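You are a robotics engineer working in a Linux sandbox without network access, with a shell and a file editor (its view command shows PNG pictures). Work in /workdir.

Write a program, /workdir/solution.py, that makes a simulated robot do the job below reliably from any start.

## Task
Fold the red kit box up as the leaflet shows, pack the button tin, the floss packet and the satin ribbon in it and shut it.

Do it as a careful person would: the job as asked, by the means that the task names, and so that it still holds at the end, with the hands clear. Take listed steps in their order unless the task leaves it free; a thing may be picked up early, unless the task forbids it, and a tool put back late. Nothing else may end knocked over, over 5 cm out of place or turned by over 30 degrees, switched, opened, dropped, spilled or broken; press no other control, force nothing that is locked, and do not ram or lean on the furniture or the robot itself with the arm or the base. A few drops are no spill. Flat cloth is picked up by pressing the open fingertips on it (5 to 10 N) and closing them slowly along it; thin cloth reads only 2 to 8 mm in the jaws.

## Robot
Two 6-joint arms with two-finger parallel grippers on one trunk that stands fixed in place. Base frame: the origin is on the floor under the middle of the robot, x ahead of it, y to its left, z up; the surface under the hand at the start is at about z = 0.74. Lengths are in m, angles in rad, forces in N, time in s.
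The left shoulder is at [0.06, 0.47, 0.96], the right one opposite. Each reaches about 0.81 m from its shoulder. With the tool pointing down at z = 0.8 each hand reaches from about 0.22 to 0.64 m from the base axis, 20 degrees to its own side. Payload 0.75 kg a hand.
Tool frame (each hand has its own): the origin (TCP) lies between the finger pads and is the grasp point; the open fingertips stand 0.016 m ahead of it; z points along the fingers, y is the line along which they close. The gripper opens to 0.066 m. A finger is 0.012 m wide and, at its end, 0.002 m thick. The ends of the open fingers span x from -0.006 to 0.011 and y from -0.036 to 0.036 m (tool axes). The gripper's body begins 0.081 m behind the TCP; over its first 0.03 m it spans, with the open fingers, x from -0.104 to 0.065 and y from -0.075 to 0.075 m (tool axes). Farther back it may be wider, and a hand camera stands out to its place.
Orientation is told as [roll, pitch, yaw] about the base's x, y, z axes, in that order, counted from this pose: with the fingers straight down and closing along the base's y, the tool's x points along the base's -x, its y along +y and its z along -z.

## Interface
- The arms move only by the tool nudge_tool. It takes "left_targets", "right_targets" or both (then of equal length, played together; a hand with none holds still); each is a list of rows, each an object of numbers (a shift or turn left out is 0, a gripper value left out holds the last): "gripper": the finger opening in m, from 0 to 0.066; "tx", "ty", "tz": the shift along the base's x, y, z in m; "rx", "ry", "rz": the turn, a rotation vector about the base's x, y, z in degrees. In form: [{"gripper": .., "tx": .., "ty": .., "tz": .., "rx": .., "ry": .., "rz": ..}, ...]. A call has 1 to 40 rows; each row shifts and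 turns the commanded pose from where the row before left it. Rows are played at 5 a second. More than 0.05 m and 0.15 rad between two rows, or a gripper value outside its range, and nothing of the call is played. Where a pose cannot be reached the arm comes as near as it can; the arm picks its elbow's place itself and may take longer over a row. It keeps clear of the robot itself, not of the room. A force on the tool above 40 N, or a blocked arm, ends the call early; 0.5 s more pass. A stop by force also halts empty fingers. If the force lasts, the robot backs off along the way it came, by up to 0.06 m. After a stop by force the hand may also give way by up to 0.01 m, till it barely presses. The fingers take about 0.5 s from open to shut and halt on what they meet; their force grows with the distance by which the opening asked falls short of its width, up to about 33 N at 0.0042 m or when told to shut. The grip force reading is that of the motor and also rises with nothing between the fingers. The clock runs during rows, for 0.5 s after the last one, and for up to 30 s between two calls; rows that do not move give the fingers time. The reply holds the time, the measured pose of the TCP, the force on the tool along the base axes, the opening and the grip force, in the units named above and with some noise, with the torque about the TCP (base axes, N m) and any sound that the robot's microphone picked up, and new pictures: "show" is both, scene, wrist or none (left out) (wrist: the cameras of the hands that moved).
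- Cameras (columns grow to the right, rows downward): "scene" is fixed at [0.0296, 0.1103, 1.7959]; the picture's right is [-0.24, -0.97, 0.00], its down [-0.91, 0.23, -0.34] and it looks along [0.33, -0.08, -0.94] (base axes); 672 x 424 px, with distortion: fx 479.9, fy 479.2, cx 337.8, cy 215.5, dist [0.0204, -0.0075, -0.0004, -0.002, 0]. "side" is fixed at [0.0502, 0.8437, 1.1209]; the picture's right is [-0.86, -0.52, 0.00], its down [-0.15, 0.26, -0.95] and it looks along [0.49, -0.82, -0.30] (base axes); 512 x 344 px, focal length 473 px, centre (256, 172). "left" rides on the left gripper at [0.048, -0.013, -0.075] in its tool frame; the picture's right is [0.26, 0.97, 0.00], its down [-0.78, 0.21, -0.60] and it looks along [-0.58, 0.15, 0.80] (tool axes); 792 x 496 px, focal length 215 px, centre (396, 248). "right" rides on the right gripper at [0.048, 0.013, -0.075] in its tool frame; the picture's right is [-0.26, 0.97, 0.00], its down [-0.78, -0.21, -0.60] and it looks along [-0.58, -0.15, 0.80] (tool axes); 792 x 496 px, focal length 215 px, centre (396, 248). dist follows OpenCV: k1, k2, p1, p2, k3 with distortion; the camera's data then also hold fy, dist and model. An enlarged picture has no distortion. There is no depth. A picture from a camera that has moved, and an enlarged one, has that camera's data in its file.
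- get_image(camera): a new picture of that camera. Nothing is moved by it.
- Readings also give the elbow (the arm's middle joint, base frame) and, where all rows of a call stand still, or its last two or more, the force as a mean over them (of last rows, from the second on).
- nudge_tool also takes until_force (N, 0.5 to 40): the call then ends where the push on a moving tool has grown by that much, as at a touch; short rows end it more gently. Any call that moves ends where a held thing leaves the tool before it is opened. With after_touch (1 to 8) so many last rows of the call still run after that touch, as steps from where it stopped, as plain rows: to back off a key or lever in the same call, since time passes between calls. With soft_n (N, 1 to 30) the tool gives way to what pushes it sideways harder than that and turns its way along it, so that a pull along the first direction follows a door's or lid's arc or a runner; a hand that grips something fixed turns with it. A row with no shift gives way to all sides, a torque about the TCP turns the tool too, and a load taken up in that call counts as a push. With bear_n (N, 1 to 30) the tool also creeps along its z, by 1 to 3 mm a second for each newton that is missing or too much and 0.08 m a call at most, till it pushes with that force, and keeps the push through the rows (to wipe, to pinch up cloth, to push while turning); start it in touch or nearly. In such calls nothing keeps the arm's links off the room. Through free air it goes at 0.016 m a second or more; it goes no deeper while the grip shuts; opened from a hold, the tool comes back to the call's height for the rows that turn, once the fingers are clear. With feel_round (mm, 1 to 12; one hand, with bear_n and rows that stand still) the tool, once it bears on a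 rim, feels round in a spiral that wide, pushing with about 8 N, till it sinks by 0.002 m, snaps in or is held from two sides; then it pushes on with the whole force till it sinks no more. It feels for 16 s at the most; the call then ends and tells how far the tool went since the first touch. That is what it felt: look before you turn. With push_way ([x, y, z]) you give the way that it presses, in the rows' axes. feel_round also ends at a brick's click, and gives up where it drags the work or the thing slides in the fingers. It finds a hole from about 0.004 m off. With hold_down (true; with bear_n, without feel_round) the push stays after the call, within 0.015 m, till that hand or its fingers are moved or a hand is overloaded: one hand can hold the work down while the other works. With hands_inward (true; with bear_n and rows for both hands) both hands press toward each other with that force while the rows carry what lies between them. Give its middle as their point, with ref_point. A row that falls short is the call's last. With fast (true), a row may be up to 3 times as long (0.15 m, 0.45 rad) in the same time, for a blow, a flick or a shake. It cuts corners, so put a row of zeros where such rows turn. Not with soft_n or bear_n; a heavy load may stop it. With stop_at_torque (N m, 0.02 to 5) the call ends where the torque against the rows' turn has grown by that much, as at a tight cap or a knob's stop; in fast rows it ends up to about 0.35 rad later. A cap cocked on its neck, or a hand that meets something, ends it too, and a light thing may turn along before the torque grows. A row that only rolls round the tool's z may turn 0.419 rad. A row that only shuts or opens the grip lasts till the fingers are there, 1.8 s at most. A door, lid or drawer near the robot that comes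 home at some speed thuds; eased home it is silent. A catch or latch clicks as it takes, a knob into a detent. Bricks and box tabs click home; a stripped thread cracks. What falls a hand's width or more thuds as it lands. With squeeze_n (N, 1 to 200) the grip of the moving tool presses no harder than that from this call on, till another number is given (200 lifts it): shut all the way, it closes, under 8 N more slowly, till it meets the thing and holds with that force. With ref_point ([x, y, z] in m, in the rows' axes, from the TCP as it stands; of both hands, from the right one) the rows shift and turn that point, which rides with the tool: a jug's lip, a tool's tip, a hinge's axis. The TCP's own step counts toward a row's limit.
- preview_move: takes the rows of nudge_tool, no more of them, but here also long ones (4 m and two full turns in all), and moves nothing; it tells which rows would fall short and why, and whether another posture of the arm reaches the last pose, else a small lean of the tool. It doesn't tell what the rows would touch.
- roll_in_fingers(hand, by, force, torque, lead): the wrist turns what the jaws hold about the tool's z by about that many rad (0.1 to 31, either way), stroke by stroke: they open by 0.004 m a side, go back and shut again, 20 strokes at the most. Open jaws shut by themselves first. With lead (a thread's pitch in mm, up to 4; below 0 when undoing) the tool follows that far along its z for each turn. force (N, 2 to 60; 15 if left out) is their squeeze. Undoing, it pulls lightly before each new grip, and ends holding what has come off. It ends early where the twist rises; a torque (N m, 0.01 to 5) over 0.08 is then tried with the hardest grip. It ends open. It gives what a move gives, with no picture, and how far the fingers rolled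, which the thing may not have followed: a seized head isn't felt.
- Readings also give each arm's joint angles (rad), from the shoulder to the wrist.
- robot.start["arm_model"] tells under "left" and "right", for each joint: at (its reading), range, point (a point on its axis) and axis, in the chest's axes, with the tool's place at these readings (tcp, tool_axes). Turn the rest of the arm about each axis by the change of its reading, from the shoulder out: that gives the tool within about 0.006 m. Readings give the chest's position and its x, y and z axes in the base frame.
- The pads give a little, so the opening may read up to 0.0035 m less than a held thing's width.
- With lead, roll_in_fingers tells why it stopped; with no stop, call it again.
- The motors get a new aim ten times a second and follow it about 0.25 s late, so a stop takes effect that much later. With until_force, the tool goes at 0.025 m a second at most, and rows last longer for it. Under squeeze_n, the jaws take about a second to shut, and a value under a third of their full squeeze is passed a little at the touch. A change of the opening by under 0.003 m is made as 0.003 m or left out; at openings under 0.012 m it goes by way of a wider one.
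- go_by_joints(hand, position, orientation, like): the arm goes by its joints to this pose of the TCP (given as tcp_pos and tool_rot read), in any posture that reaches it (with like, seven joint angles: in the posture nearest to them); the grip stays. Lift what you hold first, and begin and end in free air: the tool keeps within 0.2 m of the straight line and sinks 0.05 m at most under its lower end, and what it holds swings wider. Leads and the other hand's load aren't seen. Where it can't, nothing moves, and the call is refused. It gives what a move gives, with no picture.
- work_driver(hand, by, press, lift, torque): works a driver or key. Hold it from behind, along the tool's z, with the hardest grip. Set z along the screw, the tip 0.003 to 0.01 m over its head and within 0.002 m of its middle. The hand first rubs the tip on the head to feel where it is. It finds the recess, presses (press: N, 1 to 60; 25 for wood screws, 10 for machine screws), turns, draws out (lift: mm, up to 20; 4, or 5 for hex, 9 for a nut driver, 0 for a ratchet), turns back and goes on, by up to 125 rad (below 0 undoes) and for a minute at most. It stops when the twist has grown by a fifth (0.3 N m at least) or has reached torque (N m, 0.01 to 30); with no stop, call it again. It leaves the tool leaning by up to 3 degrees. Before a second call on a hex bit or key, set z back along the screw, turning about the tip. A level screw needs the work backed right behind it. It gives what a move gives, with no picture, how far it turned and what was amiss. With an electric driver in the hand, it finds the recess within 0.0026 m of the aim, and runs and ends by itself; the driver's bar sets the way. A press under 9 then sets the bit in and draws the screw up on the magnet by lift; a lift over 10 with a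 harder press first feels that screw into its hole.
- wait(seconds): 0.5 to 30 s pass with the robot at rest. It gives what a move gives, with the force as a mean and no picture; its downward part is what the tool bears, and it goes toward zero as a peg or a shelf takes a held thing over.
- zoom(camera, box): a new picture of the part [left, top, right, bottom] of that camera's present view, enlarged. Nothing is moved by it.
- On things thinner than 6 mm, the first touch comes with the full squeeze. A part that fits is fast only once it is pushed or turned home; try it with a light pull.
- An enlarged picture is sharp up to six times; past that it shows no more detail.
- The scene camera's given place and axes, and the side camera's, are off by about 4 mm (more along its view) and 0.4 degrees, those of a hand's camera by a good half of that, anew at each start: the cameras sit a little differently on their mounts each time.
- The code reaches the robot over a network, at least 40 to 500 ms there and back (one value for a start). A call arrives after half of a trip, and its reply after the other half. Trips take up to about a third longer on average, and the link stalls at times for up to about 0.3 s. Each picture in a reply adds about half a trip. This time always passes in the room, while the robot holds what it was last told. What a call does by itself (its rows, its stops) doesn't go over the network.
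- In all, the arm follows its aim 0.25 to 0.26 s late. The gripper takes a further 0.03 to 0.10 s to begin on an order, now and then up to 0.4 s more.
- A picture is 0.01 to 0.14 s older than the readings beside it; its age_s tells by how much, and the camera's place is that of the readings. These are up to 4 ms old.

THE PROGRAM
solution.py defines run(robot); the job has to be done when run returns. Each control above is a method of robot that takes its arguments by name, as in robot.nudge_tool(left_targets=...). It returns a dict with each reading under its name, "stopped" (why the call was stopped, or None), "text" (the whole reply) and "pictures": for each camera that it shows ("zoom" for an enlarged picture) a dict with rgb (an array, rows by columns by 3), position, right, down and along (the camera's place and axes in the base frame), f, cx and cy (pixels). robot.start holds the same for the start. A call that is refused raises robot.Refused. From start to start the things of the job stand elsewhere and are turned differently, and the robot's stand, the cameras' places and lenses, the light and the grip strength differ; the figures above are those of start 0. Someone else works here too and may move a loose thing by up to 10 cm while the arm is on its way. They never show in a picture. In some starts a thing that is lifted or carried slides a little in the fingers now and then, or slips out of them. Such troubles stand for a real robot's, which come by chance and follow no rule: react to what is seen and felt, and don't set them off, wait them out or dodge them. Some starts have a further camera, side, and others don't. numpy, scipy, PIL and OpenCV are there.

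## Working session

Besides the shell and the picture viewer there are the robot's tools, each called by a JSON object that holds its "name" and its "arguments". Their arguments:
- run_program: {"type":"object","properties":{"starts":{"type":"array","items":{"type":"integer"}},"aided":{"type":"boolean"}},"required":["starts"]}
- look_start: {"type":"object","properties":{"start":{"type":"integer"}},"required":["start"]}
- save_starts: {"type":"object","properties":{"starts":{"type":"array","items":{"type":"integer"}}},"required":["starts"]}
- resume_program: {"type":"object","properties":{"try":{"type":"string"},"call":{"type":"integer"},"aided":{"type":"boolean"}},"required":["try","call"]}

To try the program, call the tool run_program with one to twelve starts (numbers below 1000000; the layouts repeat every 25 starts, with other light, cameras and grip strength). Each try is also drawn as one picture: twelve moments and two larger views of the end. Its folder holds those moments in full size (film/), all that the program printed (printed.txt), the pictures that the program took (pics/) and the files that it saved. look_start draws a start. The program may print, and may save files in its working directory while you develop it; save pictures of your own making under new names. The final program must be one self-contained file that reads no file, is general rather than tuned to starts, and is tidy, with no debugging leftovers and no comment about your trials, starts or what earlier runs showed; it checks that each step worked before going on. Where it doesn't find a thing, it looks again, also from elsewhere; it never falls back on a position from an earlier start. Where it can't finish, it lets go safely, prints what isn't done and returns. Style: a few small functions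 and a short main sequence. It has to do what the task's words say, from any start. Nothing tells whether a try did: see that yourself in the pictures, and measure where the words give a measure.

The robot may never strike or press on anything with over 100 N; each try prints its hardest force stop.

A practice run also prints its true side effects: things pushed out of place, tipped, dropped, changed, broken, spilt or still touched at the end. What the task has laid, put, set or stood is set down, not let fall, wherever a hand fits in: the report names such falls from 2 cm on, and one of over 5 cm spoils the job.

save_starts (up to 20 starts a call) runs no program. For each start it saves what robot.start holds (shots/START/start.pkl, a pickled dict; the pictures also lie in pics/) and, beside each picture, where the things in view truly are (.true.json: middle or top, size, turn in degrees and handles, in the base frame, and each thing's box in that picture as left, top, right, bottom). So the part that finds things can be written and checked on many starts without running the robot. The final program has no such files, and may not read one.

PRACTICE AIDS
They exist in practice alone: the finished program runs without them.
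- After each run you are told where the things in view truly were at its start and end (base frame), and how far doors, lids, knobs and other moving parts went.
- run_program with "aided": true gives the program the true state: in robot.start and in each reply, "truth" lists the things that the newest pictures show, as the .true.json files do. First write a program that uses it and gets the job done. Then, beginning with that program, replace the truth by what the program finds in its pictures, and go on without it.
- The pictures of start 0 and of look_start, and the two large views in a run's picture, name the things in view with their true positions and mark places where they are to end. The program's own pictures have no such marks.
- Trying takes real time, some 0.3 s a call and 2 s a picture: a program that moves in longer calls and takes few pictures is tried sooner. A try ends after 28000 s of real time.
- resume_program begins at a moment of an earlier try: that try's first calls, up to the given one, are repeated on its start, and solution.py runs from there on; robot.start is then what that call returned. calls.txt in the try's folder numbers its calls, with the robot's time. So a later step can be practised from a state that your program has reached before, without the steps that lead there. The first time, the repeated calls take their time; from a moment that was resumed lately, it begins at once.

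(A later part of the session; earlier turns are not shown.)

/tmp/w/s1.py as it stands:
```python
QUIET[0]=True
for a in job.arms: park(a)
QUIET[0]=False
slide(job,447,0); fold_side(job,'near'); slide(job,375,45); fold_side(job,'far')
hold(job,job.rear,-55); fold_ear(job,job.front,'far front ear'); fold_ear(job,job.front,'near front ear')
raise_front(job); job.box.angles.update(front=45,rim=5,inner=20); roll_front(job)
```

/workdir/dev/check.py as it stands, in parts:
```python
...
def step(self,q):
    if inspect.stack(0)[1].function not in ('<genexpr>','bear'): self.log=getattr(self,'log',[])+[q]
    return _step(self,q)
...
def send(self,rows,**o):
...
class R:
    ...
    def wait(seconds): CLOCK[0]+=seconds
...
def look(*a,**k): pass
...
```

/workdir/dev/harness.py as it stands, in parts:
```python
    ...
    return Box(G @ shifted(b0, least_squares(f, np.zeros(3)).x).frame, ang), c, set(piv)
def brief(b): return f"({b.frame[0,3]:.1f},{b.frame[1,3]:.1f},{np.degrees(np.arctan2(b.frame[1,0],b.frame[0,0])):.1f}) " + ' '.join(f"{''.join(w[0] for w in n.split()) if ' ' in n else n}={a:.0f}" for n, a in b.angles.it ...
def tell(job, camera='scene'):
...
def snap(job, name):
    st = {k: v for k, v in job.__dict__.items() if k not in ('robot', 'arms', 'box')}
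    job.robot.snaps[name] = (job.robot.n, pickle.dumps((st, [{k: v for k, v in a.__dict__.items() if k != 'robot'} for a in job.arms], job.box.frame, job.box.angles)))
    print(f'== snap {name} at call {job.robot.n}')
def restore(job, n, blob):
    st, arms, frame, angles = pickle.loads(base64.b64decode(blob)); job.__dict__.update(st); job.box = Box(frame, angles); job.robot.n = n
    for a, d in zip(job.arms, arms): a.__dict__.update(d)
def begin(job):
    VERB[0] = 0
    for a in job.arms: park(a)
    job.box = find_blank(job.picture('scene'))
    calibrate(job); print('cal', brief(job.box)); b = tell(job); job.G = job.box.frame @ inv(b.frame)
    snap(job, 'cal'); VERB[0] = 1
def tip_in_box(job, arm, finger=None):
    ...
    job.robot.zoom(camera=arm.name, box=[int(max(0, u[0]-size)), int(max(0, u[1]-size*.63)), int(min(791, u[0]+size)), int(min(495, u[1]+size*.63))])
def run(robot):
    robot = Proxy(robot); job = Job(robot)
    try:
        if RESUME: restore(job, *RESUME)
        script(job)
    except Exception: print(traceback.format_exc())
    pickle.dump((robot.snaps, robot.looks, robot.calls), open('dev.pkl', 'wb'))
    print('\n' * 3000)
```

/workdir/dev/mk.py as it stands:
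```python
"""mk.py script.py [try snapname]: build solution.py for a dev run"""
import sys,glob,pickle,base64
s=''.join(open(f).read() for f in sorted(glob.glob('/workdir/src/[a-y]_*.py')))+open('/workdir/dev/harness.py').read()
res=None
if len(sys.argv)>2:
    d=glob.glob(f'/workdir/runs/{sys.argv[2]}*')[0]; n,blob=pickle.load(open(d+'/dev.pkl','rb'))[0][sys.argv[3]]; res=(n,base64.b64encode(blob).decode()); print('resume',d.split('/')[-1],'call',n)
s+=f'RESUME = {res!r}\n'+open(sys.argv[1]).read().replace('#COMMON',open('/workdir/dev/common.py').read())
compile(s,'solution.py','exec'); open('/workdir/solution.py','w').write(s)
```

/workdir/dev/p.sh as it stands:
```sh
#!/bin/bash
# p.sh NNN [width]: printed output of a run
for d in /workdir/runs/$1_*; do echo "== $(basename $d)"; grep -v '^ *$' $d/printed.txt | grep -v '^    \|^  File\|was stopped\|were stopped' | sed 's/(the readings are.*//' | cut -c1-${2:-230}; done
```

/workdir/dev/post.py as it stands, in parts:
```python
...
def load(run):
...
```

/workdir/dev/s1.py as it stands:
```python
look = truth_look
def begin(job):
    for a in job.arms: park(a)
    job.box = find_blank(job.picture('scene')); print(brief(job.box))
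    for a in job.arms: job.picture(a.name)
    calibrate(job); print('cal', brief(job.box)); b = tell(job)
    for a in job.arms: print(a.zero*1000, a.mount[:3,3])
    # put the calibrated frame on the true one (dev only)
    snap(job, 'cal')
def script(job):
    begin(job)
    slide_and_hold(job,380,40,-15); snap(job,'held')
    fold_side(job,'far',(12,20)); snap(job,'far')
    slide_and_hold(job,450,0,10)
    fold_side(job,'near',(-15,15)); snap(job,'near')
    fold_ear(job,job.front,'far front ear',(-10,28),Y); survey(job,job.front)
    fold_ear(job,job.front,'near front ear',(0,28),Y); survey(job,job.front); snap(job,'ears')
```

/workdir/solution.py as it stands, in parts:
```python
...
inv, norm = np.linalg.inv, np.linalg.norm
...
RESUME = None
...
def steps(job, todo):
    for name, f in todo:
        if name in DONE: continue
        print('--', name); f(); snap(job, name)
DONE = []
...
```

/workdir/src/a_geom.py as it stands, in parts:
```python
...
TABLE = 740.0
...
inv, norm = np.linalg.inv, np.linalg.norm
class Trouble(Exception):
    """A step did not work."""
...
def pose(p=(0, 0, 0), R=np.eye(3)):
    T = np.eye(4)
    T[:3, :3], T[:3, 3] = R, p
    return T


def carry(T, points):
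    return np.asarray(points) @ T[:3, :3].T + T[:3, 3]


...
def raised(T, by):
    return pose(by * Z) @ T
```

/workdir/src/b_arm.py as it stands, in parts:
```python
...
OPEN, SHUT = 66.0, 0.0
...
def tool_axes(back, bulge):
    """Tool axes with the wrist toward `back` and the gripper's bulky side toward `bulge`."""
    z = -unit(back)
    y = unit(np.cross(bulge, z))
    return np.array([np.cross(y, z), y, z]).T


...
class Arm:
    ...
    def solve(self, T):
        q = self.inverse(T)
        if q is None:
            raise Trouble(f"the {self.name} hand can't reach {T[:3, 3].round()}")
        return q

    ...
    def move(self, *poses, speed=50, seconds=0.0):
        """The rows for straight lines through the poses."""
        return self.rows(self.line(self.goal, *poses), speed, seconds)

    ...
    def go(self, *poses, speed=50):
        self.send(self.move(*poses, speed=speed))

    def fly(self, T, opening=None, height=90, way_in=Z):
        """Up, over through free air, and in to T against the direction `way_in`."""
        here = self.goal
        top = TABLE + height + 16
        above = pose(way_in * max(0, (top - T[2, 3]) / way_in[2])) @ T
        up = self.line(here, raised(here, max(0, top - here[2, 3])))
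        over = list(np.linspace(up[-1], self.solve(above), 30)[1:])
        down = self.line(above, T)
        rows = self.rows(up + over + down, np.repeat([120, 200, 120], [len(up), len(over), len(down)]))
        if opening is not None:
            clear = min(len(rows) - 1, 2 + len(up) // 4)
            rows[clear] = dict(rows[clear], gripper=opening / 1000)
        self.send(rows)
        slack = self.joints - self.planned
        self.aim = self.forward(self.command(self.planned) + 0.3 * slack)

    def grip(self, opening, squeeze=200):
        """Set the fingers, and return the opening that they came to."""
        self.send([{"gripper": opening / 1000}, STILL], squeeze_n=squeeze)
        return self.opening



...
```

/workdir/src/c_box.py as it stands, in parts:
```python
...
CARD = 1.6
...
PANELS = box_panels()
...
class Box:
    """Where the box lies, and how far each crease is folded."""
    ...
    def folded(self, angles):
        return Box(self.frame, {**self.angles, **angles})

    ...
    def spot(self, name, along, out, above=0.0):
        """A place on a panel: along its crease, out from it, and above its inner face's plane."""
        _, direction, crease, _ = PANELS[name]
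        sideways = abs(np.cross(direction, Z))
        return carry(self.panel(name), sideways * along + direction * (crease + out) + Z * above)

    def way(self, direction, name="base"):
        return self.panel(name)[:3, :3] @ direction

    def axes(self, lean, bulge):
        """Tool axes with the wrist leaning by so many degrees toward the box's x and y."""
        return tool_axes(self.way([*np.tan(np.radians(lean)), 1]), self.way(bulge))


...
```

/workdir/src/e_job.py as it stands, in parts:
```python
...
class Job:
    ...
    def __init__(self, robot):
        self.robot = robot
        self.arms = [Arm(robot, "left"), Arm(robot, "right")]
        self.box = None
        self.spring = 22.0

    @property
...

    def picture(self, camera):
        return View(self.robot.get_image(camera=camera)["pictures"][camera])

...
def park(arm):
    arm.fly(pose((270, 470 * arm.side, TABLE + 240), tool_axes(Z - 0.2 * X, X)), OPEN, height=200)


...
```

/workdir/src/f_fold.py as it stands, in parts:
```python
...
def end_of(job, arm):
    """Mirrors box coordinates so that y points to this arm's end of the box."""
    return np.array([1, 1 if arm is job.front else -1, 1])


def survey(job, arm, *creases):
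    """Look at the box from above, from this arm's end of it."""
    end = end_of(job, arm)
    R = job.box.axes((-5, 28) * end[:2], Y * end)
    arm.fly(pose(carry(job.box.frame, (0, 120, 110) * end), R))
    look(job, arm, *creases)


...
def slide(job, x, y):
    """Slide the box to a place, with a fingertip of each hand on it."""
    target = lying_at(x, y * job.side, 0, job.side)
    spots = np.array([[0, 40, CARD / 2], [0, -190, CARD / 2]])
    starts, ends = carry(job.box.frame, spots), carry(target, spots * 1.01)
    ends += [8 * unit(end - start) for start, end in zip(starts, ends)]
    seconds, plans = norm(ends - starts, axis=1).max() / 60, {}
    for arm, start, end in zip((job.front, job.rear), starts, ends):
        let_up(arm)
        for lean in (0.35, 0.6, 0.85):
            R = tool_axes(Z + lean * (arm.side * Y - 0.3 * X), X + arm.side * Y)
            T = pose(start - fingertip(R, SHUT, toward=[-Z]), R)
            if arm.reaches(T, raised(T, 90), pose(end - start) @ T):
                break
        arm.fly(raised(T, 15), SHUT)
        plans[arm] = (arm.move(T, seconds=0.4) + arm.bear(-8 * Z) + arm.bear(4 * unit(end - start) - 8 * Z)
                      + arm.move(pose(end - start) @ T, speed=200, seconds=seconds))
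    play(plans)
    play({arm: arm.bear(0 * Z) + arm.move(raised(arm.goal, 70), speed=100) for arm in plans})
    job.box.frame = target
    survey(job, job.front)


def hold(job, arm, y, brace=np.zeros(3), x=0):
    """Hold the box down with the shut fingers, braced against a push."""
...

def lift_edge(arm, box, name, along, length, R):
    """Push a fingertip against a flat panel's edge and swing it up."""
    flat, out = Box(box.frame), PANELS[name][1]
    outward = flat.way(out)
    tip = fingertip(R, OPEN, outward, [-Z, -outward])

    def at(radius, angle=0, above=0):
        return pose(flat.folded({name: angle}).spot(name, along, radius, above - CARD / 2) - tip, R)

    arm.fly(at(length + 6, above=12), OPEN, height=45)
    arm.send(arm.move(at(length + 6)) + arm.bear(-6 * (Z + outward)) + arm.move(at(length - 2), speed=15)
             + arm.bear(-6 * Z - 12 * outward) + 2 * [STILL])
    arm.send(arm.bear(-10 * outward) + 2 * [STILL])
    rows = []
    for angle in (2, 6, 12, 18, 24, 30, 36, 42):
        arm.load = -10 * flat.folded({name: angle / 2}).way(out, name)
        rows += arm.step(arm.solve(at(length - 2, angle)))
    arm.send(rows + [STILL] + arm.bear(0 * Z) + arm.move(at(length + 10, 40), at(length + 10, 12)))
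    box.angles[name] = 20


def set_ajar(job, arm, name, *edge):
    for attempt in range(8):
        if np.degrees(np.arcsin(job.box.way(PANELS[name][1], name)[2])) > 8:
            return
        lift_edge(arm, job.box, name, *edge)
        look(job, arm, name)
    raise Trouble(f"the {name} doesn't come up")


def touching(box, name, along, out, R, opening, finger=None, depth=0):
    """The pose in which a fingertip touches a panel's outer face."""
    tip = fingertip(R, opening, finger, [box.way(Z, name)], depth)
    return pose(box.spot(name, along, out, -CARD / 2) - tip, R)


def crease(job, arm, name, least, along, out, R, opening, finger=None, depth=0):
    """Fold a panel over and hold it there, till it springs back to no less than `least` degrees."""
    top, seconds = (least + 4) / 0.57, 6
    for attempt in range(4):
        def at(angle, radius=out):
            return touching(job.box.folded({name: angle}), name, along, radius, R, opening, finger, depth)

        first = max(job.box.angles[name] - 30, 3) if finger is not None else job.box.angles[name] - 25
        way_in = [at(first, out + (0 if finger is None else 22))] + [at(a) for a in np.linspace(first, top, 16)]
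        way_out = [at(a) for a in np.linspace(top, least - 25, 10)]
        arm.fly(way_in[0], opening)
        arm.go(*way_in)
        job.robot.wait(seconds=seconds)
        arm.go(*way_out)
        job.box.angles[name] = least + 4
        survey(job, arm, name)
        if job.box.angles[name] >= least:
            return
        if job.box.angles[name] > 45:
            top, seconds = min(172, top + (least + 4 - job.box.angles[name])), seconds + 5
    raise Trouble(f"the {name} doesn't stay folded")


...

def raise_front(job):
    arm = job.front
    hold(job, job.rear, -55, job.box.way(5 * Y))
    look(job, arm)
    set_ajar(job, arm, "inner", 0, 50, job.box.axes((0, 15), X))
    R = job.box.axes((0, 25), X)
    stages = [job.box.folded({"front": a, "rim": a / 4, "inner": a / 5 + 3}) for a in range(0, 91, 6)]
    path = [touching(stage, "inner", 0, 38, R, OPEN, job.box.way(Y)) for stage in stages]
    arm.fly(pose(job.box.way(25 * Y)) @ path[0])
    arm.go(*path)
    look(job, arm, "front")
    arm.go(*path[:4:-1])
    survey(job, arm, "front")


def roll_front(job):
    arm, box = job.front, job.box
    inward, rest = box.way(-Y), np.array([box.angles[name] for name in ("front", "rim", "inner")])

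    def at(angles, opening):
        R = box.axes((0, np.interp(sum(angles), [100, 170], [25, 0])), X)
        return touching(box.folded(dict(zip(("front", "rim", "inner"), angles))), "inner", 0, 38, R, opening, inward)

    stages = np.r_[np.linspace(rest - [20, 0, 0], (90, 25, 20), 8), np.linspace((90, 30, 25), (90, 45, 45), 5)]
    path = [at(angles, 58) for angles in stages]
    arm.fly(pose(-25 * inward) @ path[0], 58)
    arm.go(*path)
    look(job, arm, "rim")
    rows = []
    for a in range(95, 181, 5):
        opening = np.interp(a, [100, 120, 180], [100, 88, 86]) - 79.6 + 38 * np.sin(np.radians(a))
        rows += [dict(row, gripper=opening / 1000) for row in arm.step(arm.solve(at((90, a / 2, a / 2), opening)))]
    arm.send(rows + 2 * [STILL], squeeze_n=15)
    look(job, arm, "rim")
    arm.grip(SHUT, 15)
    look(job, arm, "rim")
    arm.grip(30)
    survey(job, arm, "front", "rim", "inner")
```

View /tmp/a.png

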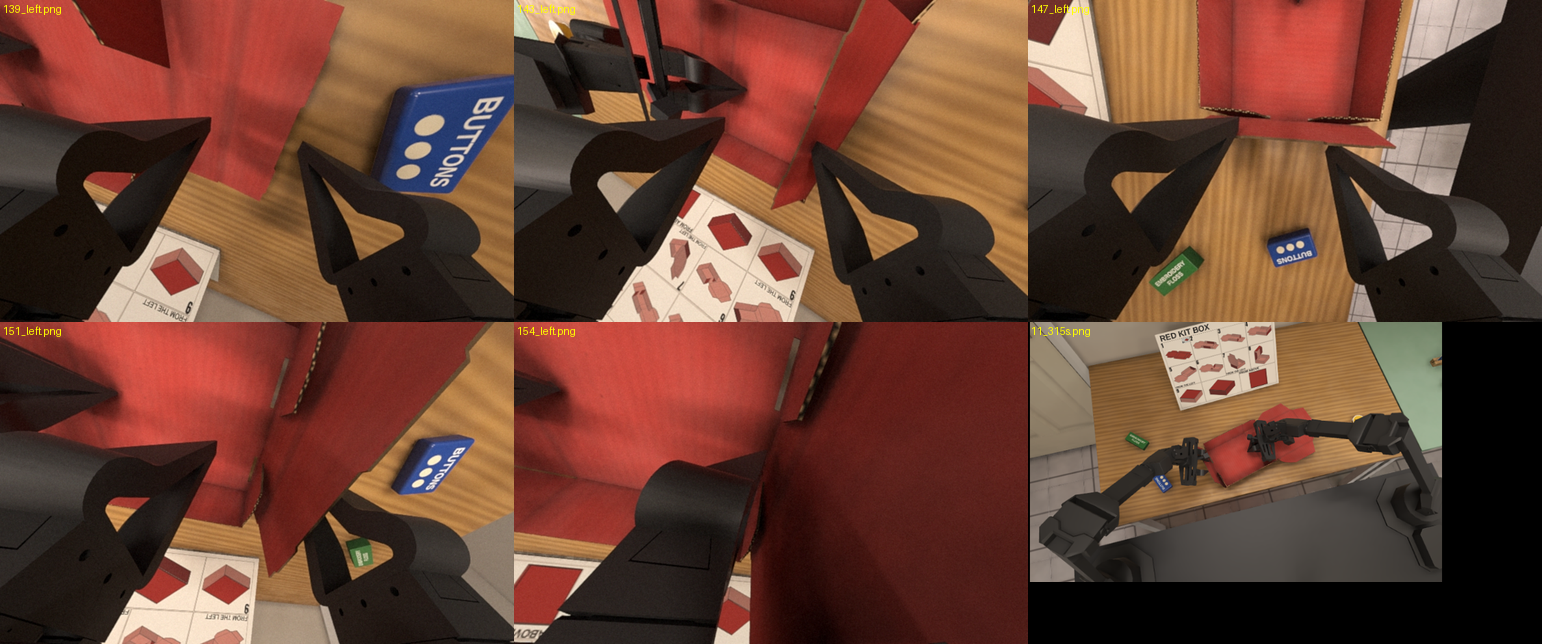

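```bash
cd /workdir; python3 - <<'E'
s=open('src/c_box.py').read()
s=s.replace('''    def axes(self, lean, bulge):''','''    def slope(self, name):
        """How steeply a panel rises from its crease."""
        return np.degrees(np.arcsin(self.way(PANELS[name][1], name)[2]))

    def corners(self):
        return np.concatenate([carry(self.panel(name), np.pad(panel[3], ((0, 0), (0, 1))))
                               for name, panel in PANELS.items()])

    def axes(self, lean, bulge):''')
open('src/c_box.py','w').write(s)
s=open('src/b_arm.py').read()
s=s.replace("top = TABLE + height + 16","top = TABLE + height")
open('src/b_arm.py','w').write(s)
s=open('src/e_job.py').read()
s=s.replace("OPEN, height=200)","OPEN, height=220)").replace("        self.spring = 22.0\n","")
s=s.replace('''    def picture(self, camera):''','''    def fly(self, arm, T, opening=None):
        """Take a hand to T, over all that stands up from the box."""
        arm.fly(T, opening, max(30, self.box.corners()[:, 2].max() - TABLE) + 45)

    def picture(self, camera):''')
open('src/e_job.py','w').write(s)
s=open('src/f_fold.py').read()
s=s.replace('''    arm.fly(pose(carry(job.box.frame, (0, 120, 110) * end), R))''','''    height = max(110, job.box.corners()[:, 2].max() - TABLE + 50)
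    job.fly(arm, pose(carry(job.box.frame, (0, 120, height) * end), R))''')
s=s.replace("arm.fly(raised(T, 15), SHUT)","job.fly(arm, raised(T, 15), SHUT)")
s=s.replace("def lift_edge(arm, box, name,","def lift_edge(job, arm, name,").replace("flat, out = Box(box.frame)","flat, out = Box(job.box.frame)")
s=s.replace("arm.fly(at(length + 6, above=12), OPEN, height=45)","job.fly(arm, at(length + 6, above=12), OPEN)").replace("    box.angles[name] = 20","    job.box.angles[name] = 15")
s=s.replace("np.degrees(np.arcsin(job.box.way(PANELS[name][1], name)[2])) > 8","job.box.slope(name) > 6").replace("lift_edge(arm, job.box, name","lift_edge(job, arm, name")
a=s.index('def crease('); b=s.index('def raise_front(')
s=s[:a]+'''def crease(job, arm, name, least, push):
    """Fold a panel over and hold it there, till it springs back to no less than `least` degrees."""
    top, seconds = (least + 5) / 0.57, 6
    for attempt in range(4):
        way_back = push(top)
        job.robot.wait(seconds=seconds)
        arm.go(*way_back)
        job.box.angles[name] = least + 4
        survey(job, arm, name)
        if job.box.angles[name] >= least:
            return
        if job.box.angles[name] > 45:
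            top, seconds = min(172, top + (least + 4 - job.box.angles[name])), seconds + 5
    raise Trouble(f"the {name} doesn't stay folded")


def fold_flap(job, arm, name, least, along, length, R):
    """Get a finger under a flap that lies on the table, and fold it over."""
    outward = job.box.way(PANELS[name][1])

    def at(angle, out=length - 10):
        return touching(job.box.folded({name: angle}), name, along, out, R, OPEN, outward)

    def push(top):
        set_ajar(job, arm, name, along, length, R)
        first = max(job.box.angles[name] - 30, 3)
        job.fly(arm, at(first, length + 12), OPEN)
        arm.go(*map(at, np.linspace(first, top, 16)))
        return map(at, np.linspace(top, least - 25, 10))

    look(job, arm)
    crease(job, arm, name, least, push)


def fold_side(job, end):
    out = X if end == "far" else -X
    hold(job, job.rear, -38, job.box.way(5 * out))
    fold_flap(job, job.front, end + " side", 80, 12, 52, job.box.axes((12 * out[0], 22), Y))


def fold_ear(job, arm, name, least):
    """Take an ear between the slightly open fingers and turn it in."""
    side, along = PANELS[name][0], 103 if name.startswith("far") else -103
    hand = np.sign(along) * end_of(job, arm)[1] * -job.side * arm.side

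    def at(box, opening):
        R = tool_axes(Z, hand * box.way(PANELS[name][1], name))
        return touching(box, name, along, 46, R, opening, -box.way(Z, name))

    def push(top):
        job.fly(arm, pose(job.box.way(-10 * Z, name)) @ at(job.box, 26), 26)
        path = [at(job.box.folded({name: a, side: 88}), 8) for a in np.linspace(job.box.angles[name], top, 14)]
        rows = arm.move(*path)
        arm.send([dict(rows[0], gripper=0.008), *rows[1:]])
        return [at(job.box.folded({name: a, side: 88}), 8) for a in np.linspace(top, least, 8)]

    crease(job, arm, name, least, push)


'''+s[b:]
s=s.replace("arm.fly(pose(job.box.way(25 * Y)) @ path[0])","job.fly(arm, pose(job.box.way(25 * Y)) @ path[0])")
s=s.replace('''    look(job, arm, "front")
    arm.go(*path[:4:-1])
''','''    arm.go(*path[:5:-1])
    job.box.angles.update(front=45, rim=5, inner=5)
''')
s=s.replace("arm.fly(pose(-25 * inward) @ path[0], 58)","job.fly(arm, pose(-25 * inward) @ path[0], 58)")
open('src/f_fold.py','w').write(s)
E
sed -i "s/hold(job,job.rear,-55); fold_ear(job,job.front,'far front ear'); fold_ear(job,job.front,'near front ear')/hold(job,job.rear,-110); fold_ear(job,job.front,'far front ear',68); fold_ear(job,job.front,'near front ear',68)/; s/ job.box.angles.update(front=45,rim=5,inner=20);//" /tmp/w/s1.py
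echo "job.box.angles.update(front=90,rim=90,inner=90); park(job.rear); hold(job,job.front,40); fold_ear(job,job.rear,'far back ear',80); fold_ear(job,job.rear,'near back ear',80)" >> /tmp/w/s1.py
python3 dev/check.py 1 /tmp/w/s1.py 2>&1| cut -c1-150 | grep -v '^let_up\|slide\|hold\|fold_flap\|lift_e'; python3 dev/check.py -1 /tmp/w/s1.py | tail -1
```

```text
fly<fly<push<crease                    F n 6 q2<0.67 q4 0.1 q5 0.35..0.47 q6 2.5 | table 53 | fing near side 13
fly<fly<survey<crease                  F n 9 q2<0.64 q4 0.6 q5 0.49..0.71 q6 2.4 | hand 47 | fing near side 20
fly<fly<push<crease                    F n 8 q2<1.08 q4 0.5 q5 1.20..1.33 q6 2.1 | table 53 hand 54 leaf 53 | fing far side 13
fly<fly<survey<crease                  F n11 q2<0.88 q4 0.7 q5 0.57..1.18 q6 2.1 | hand 33 | fing far side 20
fly<fly<push<crease                    F n35 q2<0.74 q4 0.7 q5 0.57..1.11 q6 1.6 |  | fing far front ear 9
push<crease<fold_ear                   F n24 q2<0.80 q4 0.0 q5 0.95..1.07 q6 1.5 |  | fing far front ear 0
go<crease<fold_ear                     F n13 q2<0.80 q4 0.0 q5 0.96..1.07 q6 1.5 |  | fing far side 13
fly<fly<survey<crease                  F n24 q2<0.68 q4 0.7 q5 0.57..1.10 q6 1.6 |  | fing far front ear 3
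fly<fly<push<crease                    F n11 q2<0.44 q4 0.7 q5 0.57..0.87 q6 2.5 | slab 47 | fing near front ear 9
push<crease<fold_ear                   F n24 q2<0.63 q4 0.0 q5 0.71..0.90 q6 2.5 | hand 59 slab 50 | fing near front ear 1
go<crease<fold_ear                     F n13 q2<0.63 q4 0.0 q5 0.83..0.90 q6 1.2 | hand 59 | fing near side 17
fly<fly<survey<crease                  F n17 q2<0.54 q4 0.7 q5 0.57..0.98 q6 1.6 |  | fing near front ear 3
fly<fly<raise_front                    F n10 q2<0.47 q4 0.8 q5 0.54..0.74 q6 0.3 |  | fing inner 15
go<raise_front                         F n22 q2<0.48 q4 0.8 q5 0.53..0.74 q6 0.5 | hand 37 | fing inner 3
go<raise_front                         F n13 q2<0.47 q4 0.6 q5 0.66..0.74 q6 0.5 | hand 37 |
fly<fly<survey<raise_front             F n19 q2<0.35 q4 0.6 q5 0.63..0.74 q6 1.7 |  | fing inner 5
fly<fly<roll_front                     F n21 q2<0.38 q4 0.8 q5 0.60..0.79 q6 1.7 |  |
go<roll_front                          F n21 q2<0.61 q4 0.8 q5 0.58..1.02 q6 0.8 | hand 54 | fing inner 1
roll_front                             F n20 q2<0.67 q4 0.0 q5 0.90..1.00 q6 0.8 | hand 38 | body inner 25 fing front 9
fly<fly<survey<roll_front              F n22 q2<0.66 q4 0.6 q5 0.63..1.12 q6 1.7 | hand 47 | fing front 5
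fly<park                               L n28 q2<0.76 q4 0.6 q5 0.56..1.16 q6 2.3 | table 44 |
fly<fly<push<crease                    L n20 q2<0.94 q4 0.0 q5 1.16..1.31 q6 0.8 | hand 54 | fing far back ear 9
Traceback (most recent call last):
  File "/workdir/dev/check.py", line 66, in <module>
    exec(open(sys.argv[2]).read()); print('clock',round(CLOCK[0]))
    ~~~~^^^^^^^^^^^^^^^^^^^^^^^^^^
  File "<string>", line 7, in <module>
  File "/workdir/src/f_fold.py", line 149, in fold_ear
    crease(job, arm, name, least, push)
    ~~~~~~^^^^^^^^^^^^^^^^^^^^^^^^^^^^^
  File "/workdir/src/f_fold.py", line 97, in crease
    way_back = push(top)
  File "/workdir/src/f_fold.py", line 145, in push
    rows = arm.move(*path)
  File "/workdir/src/b_arm.py", line 144, in move
    return self.rows(self.line(self.goal, *poses), speed, seconds)
                     ~~~~~~~~~^^^^^^^^^^^^^^^^^^^
  File "/workdir/src/b_arm.py", line 109, in line
    path += [self.solve(blend(A, B, (k + 1) / steps)) for k in range(steps)]
             ~~~~~~~~~~^^^^^^^^^^^^^^^^^^^^^^^^^^^^^^
  File "/workdir/src/b_arm.py", line 84, in solve
    raise Trouble(f"the {self.name} hand can't reach {T[:3, 3].round()}")
Trouble: the right hand can't reach [433.  -0. 780.]
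fly<fly<push<crease                    L n20 q2<0.94 q4 0.0 q5 1.16..1.31 q6 0.8 | hand 51 | fing far back ear 9Traceback (most recent call last):
  File "/workdir/dev/check.py", line 66, in <module>
    exec(open(sys.argv[2]).read()); print('clock',round(CLOCK[0]))
    ~~~~^^^^^^^^^^^^^^^^^^^^^^^^^^
  File "<string>", line 7, in <module>
  File "/workdir/src/f_fold.py", line 149, in fold_ear
    crease(job, arm, name, least, push)
    ~~~~~~^^^^^^^^^^^^^^^^^^^^^^^^^^^^^
  File "/workdir/src/f_fold.py", line 97, in crease
    way_back = push(top)
  File "/workdir/src/f_fold.py", line 145, in push
    rows = arm.move(*path)
  File "/workdir/src/b_arm.py", line 144, in move
    return self.rows(self.line(self.goal, *poses), speed, seconds)
                     ~~~~~~~~~^^^^^^^^^^^^^^^^^^^
  File "/workdir/src/b_arm.py", line 109, in line
    path += [self.solve(blend(A, B, (k + 1) / steps)) for k in range(steps)]
             ~~~~~~~~~~^^^^^^^^^^^^^^^^^^^^^^^^^^^^^^
  File "/workdir/src/b_arm.py", line 84, in solve
    raise Trouble(f"the {self.name} hand can't reach {T[:3, 3].round()}")
Trouble: the left hand can't reach [433.   0. 780.]
```

```bash
cd /workdir; python3 - <<'E'
s=open('src/f_fold.py').read()
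s=s.replace("    hand = np.sign(along) * end_of(job, arm)[1] * -job.side * arm.side\n","").replace("hand * box.way(PANELS[name][1], name)","-np.sign(along) * box.way(PANELS[name][1], name)")
open('src/f_fold.py','w').write(s)
open('dev/mk.py','w').write('''"""mk.py script.py [snapname try...]: build solution.py for a dev run"""
import sys,glob,pickle,base64
s=''.join(open(f).read() for f in sorted(glob.glob('/workdir/src/[a-y]_*.py')))+open('/workdir/dev/harness.py').read()
res=[]
for t in sys.argv[3:]:
    d=glob.glob(f'/workdir/runs/{t}*')[0]; snaps,_,calls=pickle.load(open(d+'/dev.pkl','rb')); n,blob=snaps[sys.argv[2]]
    q=[r['left_joint angles']+r['right_joint angles'] for k,_,_,r in calls if k<=n and 'left_joint angles' in r][-1]
    res.append((q,n,base64.b64encode(blob).decode())); print('resume',d.split('/')[-1],'call',n)
s+=f'RESUME = {res!r}\\nFROM = {(sys.argv+[None])[2]!r}\\n'+open(sys.argv[1]).read()
compile(s,'solution.py','exec'); open('/workdir/solution.py','w').write(s)
''')
s=open('dev/harness.py').read()
s=s.replace("        if RESUME: restore(job, *RESUME)\n","        if RESUME: restore(job, *min(RESUME, key=lambda r: norm(np.subtract(r[0], robot.start['left_joint angles'] + robot.start['right_joint angles'])))[1:])\n        if RESUME: snap(job, 'resumed')\n")
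s=s.replace("def run(robot):","""def steps(job, todo, last=None):
    names = [n for n, _ in todo]; VERB[0] = 0
    for name, f in todo[names.index(FROM) + 1 if FROM in names else 0:]:
        print('--', name); f(); snap(job, name)
        if name == last: break
def run(robot):""")
s=s.replace("print(f'== snap {name} at call {job.robot.n}')","print(f'== {name} #{job.robot.n} t={job.robot.last[\"clock\"]:.0f}')").replace("print('--', name); f()","f()")
s=s.replace("if abs(a) > 0.5)","if abs(a) > 1.5)")
open('dev/harness.py','w').write(s)
E
cat > dev/s9.py <<'E'
look = truth_look
def script(job):
    steps(job, [('cal', lambda: begin(job)), ('slide1', lambda: slide(job, 447, 0)), ('near', lambda: fold_side(job, 'near')), ('slide2', lambda: slide(job, 375, 45)),
        ('far', lambda: fold_side(job, 'far')),
        ('ears', lambda: (hold(job, job.rear, -110), fold_ear(job, job.front, 'far front ear', 68), fold_ear(job, job.front, 'near front ear', 68))),
        ('raise', lambda: raise_front(job)), ('roll', lambda: roll_front(job))])
E
sed -i "s/    snap(job, 'cal'); VERB\[0\] = 1//" dev/harness.py
python3 dev/mk.py dev/s9.py far 026_start0 026_start6
```

```text
resume 026_start0 call 82
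resume 026_start6 call 88
```

{"name": "resume_program", "arguments": {"try": "026_start6", "call": 88, "aided": true}}

```text
start 6: the program ran to its end; ended at 333 s after 45 calls; force stops 1, the hardest at 46 N; side effects: kit box is still touched; kit box inner is still touched; picture: runs/027_start6/film.png
truly, at the start (base frame, m): red kit box middle [0.443, -0.066, 0.741], turned 5.0 degrees; button tin middle [0.654, 0.322, 0.749], turned 73.0 degrees; red kit box inside top [0.443, -0.065, 0.742], turned 5.0 degrees; floss packet middle [0.349, 0.343, 0.749], turned 29.0 degrees; satin ribbon middle [0.47, -0.402, 0.749], turned 156.0 degrees; red kit box lid middle [0.424, 0.151, 0.741], turned to 0.0 degrees (shut 90.0, open 0.0); red kit box left front ear middle [0.346, -0.186, 0.741], turned to -0.0 degrees (shut 90.0, open 0.0); red kit box left lid wing middle [0.326, 0.146, 0.741], turned to 0.0 degrees (shut 90.0, open 0.0); red kit box front wall middle [0.452, -0.177, 0.741], turned to -0.0 degrees (shut 90.0, open 0.0); red kit box lid flap middle [0.415, 0.253, 0.741], turned to 0.0 degrees (shut 90.0, open 0.0); red kit box wall top middle [0.454, -0.205, 0.741], turned to -0.0 degrees (shut 90.0, open 0.0); red kit box inner wall middle [0.457, -0.233, 0.741], turned to -0.0 degrees (shut 90.0, open 0.0); red kit box left side middle [0.336, -0.075, 0.741], turned to -0.0 degrees (shut 90.0, open 0.0); red kit box back wall middle [0.433, 0.044, 0.741], turned to -0.0 degrees (shut 90.0, open 0.0); red kit box right lid wing middle [0.522, 0.163, 0.741], turned to 0.0 degrees (shut 90.0, open 0.0); red kit box left back ear middle [0.327, 0.034, 0.741], turned to 0.0 degrees (shut 90.0, open 0.0)
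truly, at the end (base frame, m): red kit box middle [0.379, -0.05, 0.741], turned 1.0 degrees; button tin middle [0.654, 0.322, 0.749], turned 73.0 degrees; red kit box inside top [0.379, -0.049, 0.742], turned 1.0 degrees; floss packet middle [0.347, 0.347, 0.749], turned 34.0 degrees; satin ribbon middle [0.47, -0.402, 0.749], turned 156.0 degrees; red kit box inner wall middle [0.381, -0.1, 0.8], turned to 40.3 degrees (shut 90.0, open 0.0); red kit box wall top middle [0.381, -0.127, 0.794], turned to 34.1 degrees (shut 90.0, open 0.0); red kit box back wall middle [0.377, 0.06, 0.741], turned to 0.0 degrees (shut 90.0, open 0.0); red kit box front wall middle [0.381, -0.132, 0.767], turned to 97.4 degrees (shut 90.0, open 0.0); red kit box right front ear middle [0.443, -0.115, 0.771], turned to 123.8 degrees (shut 90.0, open 0.0); red kit box left front ear middle [0.319, -0.118, 0.771], turned to 123.8 degrees (shut 90.0, open 0.0); red kit box left back ear middle [0.291, 0.058, 0.766], turned to -0.6 degrees (shut 90.0, open 0.0); red kit box right back ear middle [0.464, 0.061, 0.766], turned to -0.7 degrees (shut 90.0, open 0.0); red kit box left side middle [0.293, -0.052, 0.767], turned to 78.5 degrees (shut 90.0, open 0.0); red kit box right side middle [0.466, -0.049, 0.767], turned to 78.5 degrees (shut 90.0, open 0.0); red kit box lid middle [0.375, 0.167, 0.741], turned to -0.0 degrees (shut 90.0, open 0.0)
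truly, parts that move: red kit box lid turns from 90 (shut) to 0 (open) degrees: 0 at the start, 0 to 0.2 on the way, -0 at the end; red kit box left front ear turns from 90 (shut) to 0 (open) degrees: -0 at the start, -14.1 to 126.7 on the way, 123.8 at the end; red kit box left lid wing turns from 90 (shut) to 0 (open) degrees: 0 at the start, 0 to 0.1 on the way, 0.1 at the end; red kit box front wall turns from 90 (shut) to 0 (open) degrees: -0 at the start, -0 to 97.5 on the way, 97.4 at the end; red kit box lid flap turns from 90 (shut) to 0 (open) degrees: 0 at the start, 0 to 0.2 on the way, 0.2 at the end; red kit box wall top turns from 90 (shut) to 0 (open) degrees: -0 at the start, -0.3 to 36.3 on the way, 34.1 at the end; red kit box inner wall turns from 90 (shut) to 0 (open) degrees: -0 at the start, -0.4 to 40.3 on the way, 40.3 at the end; red kit box left side turns from 90 (shut) to 0 (open) degrees: -0 at the start, -0 to 144.6 on the way, 78.5 at the end
```

```bash
cd /workdir; dev/p.sh 027
```

```text
== 027_start6
== resumed #88 t=210
  #98 TRUE (380.3,-49.2,0.9) fs=85 ffe=74 ns=84 
  #105 TRUE (380.3,-49.2,0.9) fs=85 ffe=74 ns=84 nfe=73 
== ears #105 t=268
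  #110 TRUE (381.0,-49.7,0.9) fs=81 ffe=74 ns=83 nfe=73 
  #116 TRUE (381.0,-51.4,0.7) fs=81 ffe=74 ns=83 nfe=73 
  #122 TRUE (381.0,-51.8,0.8) rim=5 inner=8 fs=81 ffe=74 ns=83 nfe=73 
  #128 TRUE (381.0,-52.2,0.8) front=45 rim=6 inner=9 fs=76 ffe=74 ns=76 nfe=74 
== raise #128 t=319
  #132 TRUE (381.0,-52.4,0.9) front=98 rim=36 inner=33 fs=77 ffe=121 ns=77 nfe=121 
  #133 !! stopped in row 10 (right hand): the force on the tool passed its limit at 46 N 
Traceback (most recent call last):
<run_path>.Trouble: stopped in row 10 (right hand): the force on the tool passed its limit at 46 N 
```

```bash
cd /workdir; python3 - <<'E'
s=open('src/f_fold.py').read()
a=s.index('def raise_front(')
s=s[:a]+'''def roll_front(job):
    """Swing the front wall up, roll it over the ears, and pinch its tabs into their slots."""
    arm = job.front
    hold(job, job.rear, -60, job.box.way(5 * Y))
    look(job, arm)
    set_ajar(job, arm, "inner", 0, 50, job.box.axes((0, 15), X))
    box = job.box

    def at(front, roll, opening, lean):
        stage = box.folded({"front": front, "rim": roll, "inner": roll})
        return touching(stage, "inner", 0, 38, box.axes((0, lean), X), opening, box.way(-Y))

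    stages = np.array([(max(0, box.angles["front"] - 20), box.angles["inner"] / 2, 0, 32), (70, 22, 0, 28),
                       (78, 35, 40, 14), (78, 51, 62, 0), (80, 65, 43, 0), (85, 78, 24, 0), (90, 90, 8, 0)])
    job.fly(arm, pose(box.way(25 * Y)) @ at(*stages[0]), SHUT)
    arm.go(*(at(*stage) for stage in np.linspace(stages[0], stages[1], 12)))
    look(job, arm, "front")
    for start, end in zip(stages[1:], stages[2:]):
        rows = []
        for stage in np.linspace(start, end, 8)[1:]:
            rows += [dict(row, gripper=stage[2] / 1000) for row in arm.step(arm.solve(at(*stage)))]
        arm.send(rows, squeeze_n=15)
        look(job, arm, "front")
    arm.grip(SHUT, 15)
    look(job, arm, "rim")
    arm.grip(30)
    job.box.angles.update(front=90, rim=90, inner=90)
    survey(job, arm, "front", "rim", "inner")
'''
open('src/f_fold.py','w').write(s)
E
sed -i "s/raise_front(job); //; s/raise_front(job);//" /tmp/w/s1.py; sed -i "s/('raise', lambda: raise_front(job)), //" dev/s9.py
python3 dev/check.py 1 /tmp/w/s1.py 2>&1| cut -c1-150 | grep 'roll_fr\|Trouble'; python3 dev/mk.py dev/s9.py ears 027
```

```text
let_up<hold<roll_front                 L n 8 q2<0.67 q4 0.8 q5 0.52..0.54 q6 1.8 | table 43 |
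fly<fly<hold<roll_front                L n 9 q2<0.73 q4 0.7 q5 0.55..0.70 q6 2.1 | table 53 |
hold<roll_front                        L n 7 q2<0.76 q4 0.6 q5 0.55..0.57 q6 1.9 | table 38 |
lift_edge<set_ajar<roll_front          F n17 q2<0.50 q4 0.4 q5 0.55..0.57 q6 0.2 |  | fing far front ear 24
lift_edge<set_ajar<roll_front          F n19 q2<0.50 q4 0.4 q5 0.56..0.64 q6 0.3 |  | fing far front ear 24
fly<fly<roll_front                     F n13 q2<0.48 q4 1.1 q5 0.59..0.75 q6 0.6 | table 47 | fing inner 15
go<roll_front                          F n18 q2<0.50 q4 1.1 q5 0.58..0.66 q6 0.6 | table 47 | fing inner 2
roll_front                             F n 7 q2<0.47 q4 0.6 q5 0.67..0.78 q6 0.6 |  |
roll_front                             F n 7 q2<0.58 q4 0.2 q5 0.81..0.98 q6 0.8 |  |
roll_front                             F n 7 q2<0.63 q4 0.0 q5 0.95..0.98 q6 0.8 | hand 54 | fing far front ear 20
roll_front                             F n 7 q2<0.66 q4 0.0 q5 0.92..0.95 q6 0.8 | hand 47 | fing far front ear 14
roll_front                             F n 7 q2<0.67 q4 0.0 q5 0.89..0.92 q6 0.8 | hand 47 | fing far front ear 12
fly<fly<survey<roll_front              F n21 q2<0.66 q4 0.7 q5 0.57..1.04 q6 1.6 | hand 52 | fing inner 12
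    raise Trouble(f"the {self.name} hand can't reach {T[:3, 3].round()}")
Trouble: the right hand can't reach [433.  -0. 780.]
resume 027_start6 call 105
```

{"name": "resume_program", "arguments": {"try": "027_start6", "call": 105, "aided": true}}

```text
start 6: the program ran to its end; ended at 321 s after 31 calls; force stops 1, the hardest at 44 N; side effects: kit box is still touched; kit box roll is still touched; kit box inner is still touched; picture: runs/028_start6/film.png
truly, at the start (base frame, m): red kit box middle [0.443, -0.066, 0.741], turned 5.0 degrees; button tin middle [0.654, 0.322, 0.749], turned 73.0 degrees; red kit box inside top [0.443, -0.065, 0.742], turned 5.0 degrees; floss packet middle [0.349, 0.343, 0.749], turned 29.0 degrees; satin ribbon middle [0.47, -0.402, 0.749], turned 156.0 degrees; red kit box lid middle [0.424, 0.151, 0.741], turned to 0.0 degrees (shut 90.0, open 0.0); red kit box left front ear middle [0.346, -0.186, 0.741], turned to -0.0 degrees (shut 90.0, open 0.0); red kit box left lid wing middle [0.326, 0.146, 0.741], turned to 0.0 degrees (shut 90.0, open 0.0); red kit box front wall middle [0.452, -0.177, 0.741], turned to -0.0 degrees (shut 90.0, open 0.0); red kit box lid flap middle [0.415, 0.253, 0.741], turned to 0.0 degrees (shut 90.0, open 0.0); red kit box wall top middle [0.454, -0.205, 0.741], turned to -0.0 degrees (shut 90.0, open 0.0); red kit box inner wall middle [0.457, -0.233, 0.741], turned to -0.0 degrees (shut 90.0, open 0.0); red kit box left side middle [0.336, -0.075, 0.741], turned to -0.0 degrees (shut 90.0, open 0.0); red kit box back wall middle [0.433, 0.044, 0.741], turned to -0.0 degrees (shut 90.0, open 0.0); red kit box right lid wing middle [0.522, 0.163, 0.741],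 turned to 0.0 degrees (shut 90.0, open 0.0); red kit box left back ear middle [0.327, 0.034, 0.741], turned to 0.0 degrees (shut 90.0, open 0.0)
truly, at the end (base frame, m): red kit box middle [0.379, -0.049, 0.741], turned 1.0 degrees; button tin middle [0.654, 0.322, 0.749], turned 73.0 degrees; red kit box inside top [0.379, -0.048, 0.742], turned 1.0 degrees; floss packet middle [0.347, 0.347, 0.749], turned 34.0 degrees; satin ribbon middle [0.47, -0.402, 0.749], turned 156.0 degrees; red kit box inner wall middle [0.381, -0.104, 0.796], turned to 57.3 degrees (shut 90.0, open 0.0); red kit box wall top middle [0.382, -0.131, 0.795], turned to 32.6 degrees (shut 90.0, open 0.0); red kit box back wall middle [0.377, 0.061, 0.741], turned to -0.0 degrees (shut 90.0, open 0.0); red kit box front wall middle [0.382, -0.133, 0.767], turned to 91.3 degrees (shut 90.0, open 0.0); red kit box left front ear middle [0.326, -0.129, 0.77], turned to 98.6 degrees (shut 90.0, open 0.0); red kit box left back ear middle [0.292, 0.058, 0.767], turned to -0.6 degrees (shut 90.0, open 0.0); red kit box right back ear middle [0.461, 0.063, 0.766], turned to -0.8 degrees (shut 90.0, open 0.0); red kit box left side middle [0.295, -0.052, 0.767], turned to 83.1 degrees (shut 90.0, open 0.0); red kit box right side middle [0.464, -0.047, 0.767], turned to 83.1 degrees (shut 90.0, open 0.0); red kit box lid middle [0.374, 0.168, 0.741], turned to -0.0 degrees (shut 90.0, open 0.0); red kit box left lid wing middle [0.276, 0.169, 0.741], turned to 0.1 degrees (shut 90.0, open 0.0)
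truly, parts that move: red kit box lid turns from 90 (shut) to 0 (open) degrees: 0 at the start, 0 to 0.2 on the way, -0 at the end; red kit box left front ear turns from 90 (shut) to 0 (open) degrees: -0 at the start, -0.6 to 126.7 on the way, 98.6 at the end; red kit box left lid wing turns from 90 (shut) to 0 (open) degrees: 0 at the start, 0 to 0.1 on the way, 0.1 at the end; red kit box front wall turns from 90 (shut) to 0 (open) degrees: -0 at the start, -0 to 94.5 on the way, 91.3 at the end; red kit box lid flap turns from 90 (shut) to 0 (open) degrees: 0 at the start, 0 to 0 on the way, 0 at the end; red kit box wall top turns from 90 (shut) to 0 (open) degrees: -0 at the start, -0.3 to 34.8 on the way, 32.6 at the end; red kit box inner wall turns from 90 (shut) to 0 (open) degrees: -0 at the start, -0.4 to 57.5 on the way, 57.3 at the end; red kit box left side turns from 90 (shut) to 0 (open) degrees: -0 at the start, -0 to 85.8 on the way, 83.1 at the end
```

```bash
cd /workdir; dev/p.sh 028; head -3 runs/027*/calls.txt; tail -2 runs/027*/calls.txt
```

```text
== 028_start6
== resumed #105 t=268
  #110 TRUE (381.0,-50.2,0.8) fs=81 ffe=74 ns=83 nfe=73 
  #116 TRUE (381.0,-51.1,0.9) fs=81 ffe=74 ns=83 nfe=73 
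  #122 TRUE (381.0,-51.2,1.0) rim=4 inner=8 fs=81 ffe=74 ns=83 nfe=73 
  #126 TRUE (381.0,-51.2,1.0) front=74 rim=14 inner=19 fs=76 ffe=85 ns=76 nfe=85 
  #129 TRUE (381.0,-51.2,1.0) front=92 rim=17 inner=23 fs=76 ffe=85 ns=76 nfe=97 
  #132 TRUE (381.0,-51.2,1.0) front=94 rim=35 inner=35 fs=78 ffe=85 ns=78 nfe=111 
  #135 TRUE (381.1,-51.2,1.1) front=93 rim=30 inner=56 fs=82 ffe=85 ns=82 nfe=110 
  #136 !! stopped in row 7 (right hand): the force on the tool passed its limit at 44 N 
Traceback (most recent call last):
<run_path>.Trouble: stopped in row 7 (right hand): the force on the tool passed its limit at 44 N 
1 2.8 s nudge_tool
2 5.7 s nudge_tool
3 5.8 s get_image
132 329.7 s get_image
133 332.5 s nudge_tool
```

```bash
cd /workdir; cat > /tmp/w/st.py <<'E'
for f,r,l in [(58,20,32),(64,32,35),(70,42,35),(82,45,32),(85,55,18),(86,68,0),(88,80,0),(90,90,0)]:
    st=job.box.folded({'front':f,'rim':r,'inner':r}); R=job.box.axes((0,l),X); I=inv(job.box.frame)
    A=st.spot('inner',0,40,-CARD/2); n=st.way(Z,'front'); d=R[:,1]*np.sign(R[:,1]@job.box.way(Y)); w=(st.spot('front',0,0,-CARD/2)-A)@n/(d@n)
    print(f,r,l,carry(I,A)[1:],round(w,1),carry(I,A+w*d)[1:])
E
python3 dev/check.py 1 /tmp/w/st.py
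python3 - <<'E'
s=open('/workdir/src/f_fold.py').read()
a=s.index('    stages = np.array([(max(0'); b=s.index('    job.fly(arm, pose(box.way(25 * Y))')
s=s[:a]+'''    stages = np.array([(max(0, box.angles["front"] - 20), box.angles["inner"] / 2, 0, 32), (58, 20, 0, 32),
                       (64, 32, 66, 35), (70, 42, 60, 35), (82, 45, 50, 32), (85, 55, 44, 18), (86, 68, 35, 0),
                       (90, 90, 8, 0)])
'''+s[b:]
s=s.replace('touching(stage, "inner", 0, 38, box.axes','touching(stage, "inner", 0, 40, box.axes')
open('/workdir/src/f_fold.py','w').write(s)
E
python3 dev/mk.py dev/s9.py ears 027
```

```text
58 20 32 [108.4   88.61] 27.6 [131.78  74.  ]
64 32 35 [82.89 83.62] 39.5 [115.23  60.98]
70 42 35 [64.95 71.66] 45.3 [102.07  45.67]
82 45 32 [49.39 61.77] 48.5 [90.48 36.09]
85 55 18 [46.53 45.37] 43.8 [88.19 31.84]
86 68 0 [53.56 27.85] 33.8 [87.35 27.85]
88 80 0 [65.9 16.2] 20.1 [85.97 16.2 ]
90 90 0 [78.9 12. ] 6.5 [85.4 12. ]
clock 0
resume 027_start6 call 105
```

{"name": "resume_program", "arguments": {"try": "027_start6", "call": 105, "aided": true}}

```text
start 6: the program ran to its end; ended at 326 s after 37 calls; force stops 1, the hardest at 44 N; side effects: kit box is still touched; kit box inner is still touched; picture: runs/029_start6/film.png
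truly, at the start (base frame, m): red kit box middle [0.443, -0.066, 0.741], turned 5.0 degrees; button tin middle [0.654, 0.322, 0.749], turned 73.0 degrees; red kit box inside top [0.443, -0.065, 0.742], turned 5.0 degrees; floss packet middle [0.349, 0.343, 0.749], turned 29.0 degrees; satin ribbon middle [0.47, -0.402, 0.749], turned 156.0 degrees; red kit box lid middle [0.424, 0.151, 0.741], turned to 0.0 degrees (shut 90.0, open 0.0); red kit box left front ear middle [0.346, -0.186, 0.741], turned to -0.0 degrees (shut 90.0, open 0.0); red kit box left lid wing middle [0.326, 0.146, 0.741], turned to 0.0 degrees (shut 90.0, open 0.0); red kit box front wall middle [0.452, -0.177, 0.741], turned to -0.0 degrees (shut 90.0, open 0.0); red kit box lid flap middle [0.415, 0.253, 0.741], turned to 0.0 degrees (shut 90.0, open 0.0); red kit box wall top middle [0.454, -0.205, 0.741], turned to -0.0 degrees (shut 90.0, open 0.0); red kit box inner wall middle [0.457, -0.233, 0.741], turned to -0.0 degrees (shut 90.0, open 0.0); red kit box left side middle [0.336, -0.075, 0.741], turned to -0.0 degrees (shut 90.0, open 0.0); red kit box back wall middle [0.433, 0.044, 0.741], turned to -0.0 degrees (shut 90.0, open 0.0); red kit box right lid wing middle [0.522, 0.163, 0.741], turned to 0.0 degrees (shut 90.0, open 0.0); red kit box left back ear middle [0.327, 0.034, 0.741], turned to 0.0 degrees (shut 90.0, open 0.0)
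truly, at the end (base frame, m): red kit box middle [0.379, -0.05, 0.741], turned 1.0 degrees; button tin middle [0.654, 0.322, 0.749], turned 73.0 degrees; red kit box inside top [0.379, -0.048, 0.742], turned 1.0 degrees; floss packet middle [0.347, 0.347, 0.749], turned 34.0 degrees; satin ribbon middle [0.47, -0.402, 0.749], turned 156.0 degrees; red kit box inner wall middle [0.38, -0.088, 0.796], turned to 41.3 degrees (shut 90.0, open 0.0); red kit box wall top middle [0.381, -0.115, 0.792], turned to 23.0 degrees (shut 90.0, open 0.0); red kit box back wall middle [0.377, 0.061, 0.741], turned to 0.0 degrees (shut 90.0, open 0.0); red kit box front wall middle [0.381, -0.125, 0.766], turned to 109.6 degrees (shut 90.0, open 0.0); red kit box right front ear middle [0.456, -0.103, 0.769], turned to 154.9 degrees (shut 90.0, open 0.0); red kit box left front ear middle [0.305, -0.107, 0.769], turned to 154.9 degrees (shut 90.0, open 0.0); red kit box left back ear middle [0.289, 0.058, 0.766], turned to -0.6 degrees (shut 90.0, open 0.0); red kit box right back ear middle [0.464, 0.063, 0.766], turned to -0.8 degrees (shut 90.0, open 0.0); red kit box right side middle [0.467, -0.047, 0.766], turned to 75.2 degrees (shut 90.0, open 0.0); red kit box left side middle [0.292, -0.052, 0.766], turned to 75.2 degrees (shut 90.0, open 0.0); red kit box lid middle [0.374, 0.168, 0.741], turned to -0.0 degrees (shut 90.0, open 0.0)
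truly, parts that move: red kit box lid turns from 90 (shut) to 0 (open) degrees: 0 at the start, 0 to 0.2 on the way, -0 at the end; red kit box left front ear turns from 90 (shut) to 0 (open) degrees: -0 at the start, -0 to 157.7 on the way, 154.9 at the end; red kit box left lid wing turns from 90 (shut) to 0 (open) degrees: 0 at the start, 0 to 0.1 on the way, 0.1 at the end; red kit box front wall turns from 90 (shut) to 0 (open) degrees: -0 at the start, -0 to 110.7 on the way, 109.6 at the end; red kit box lid flap turns from 90 (shut) to 0 (open) degrees: 0 at the start, 0 to 0 on the way, 0 at the end; red kit box wall top turns from 90 (shut) to 0 (open) degrees: -0 at the start, -0.4 to 23.7 on the way, 23 at the end; red kit box inner wall turns from 90 (shut) to 0 (open) degrees: -0 at the start, -0.5 to 44.4 on the way, 41.3 at the end; red kit box left side turns from 90 (shut) to 0 (open) degrees: -0 at the start, -0 to 83.3 on the way, 75.2 at the end
```

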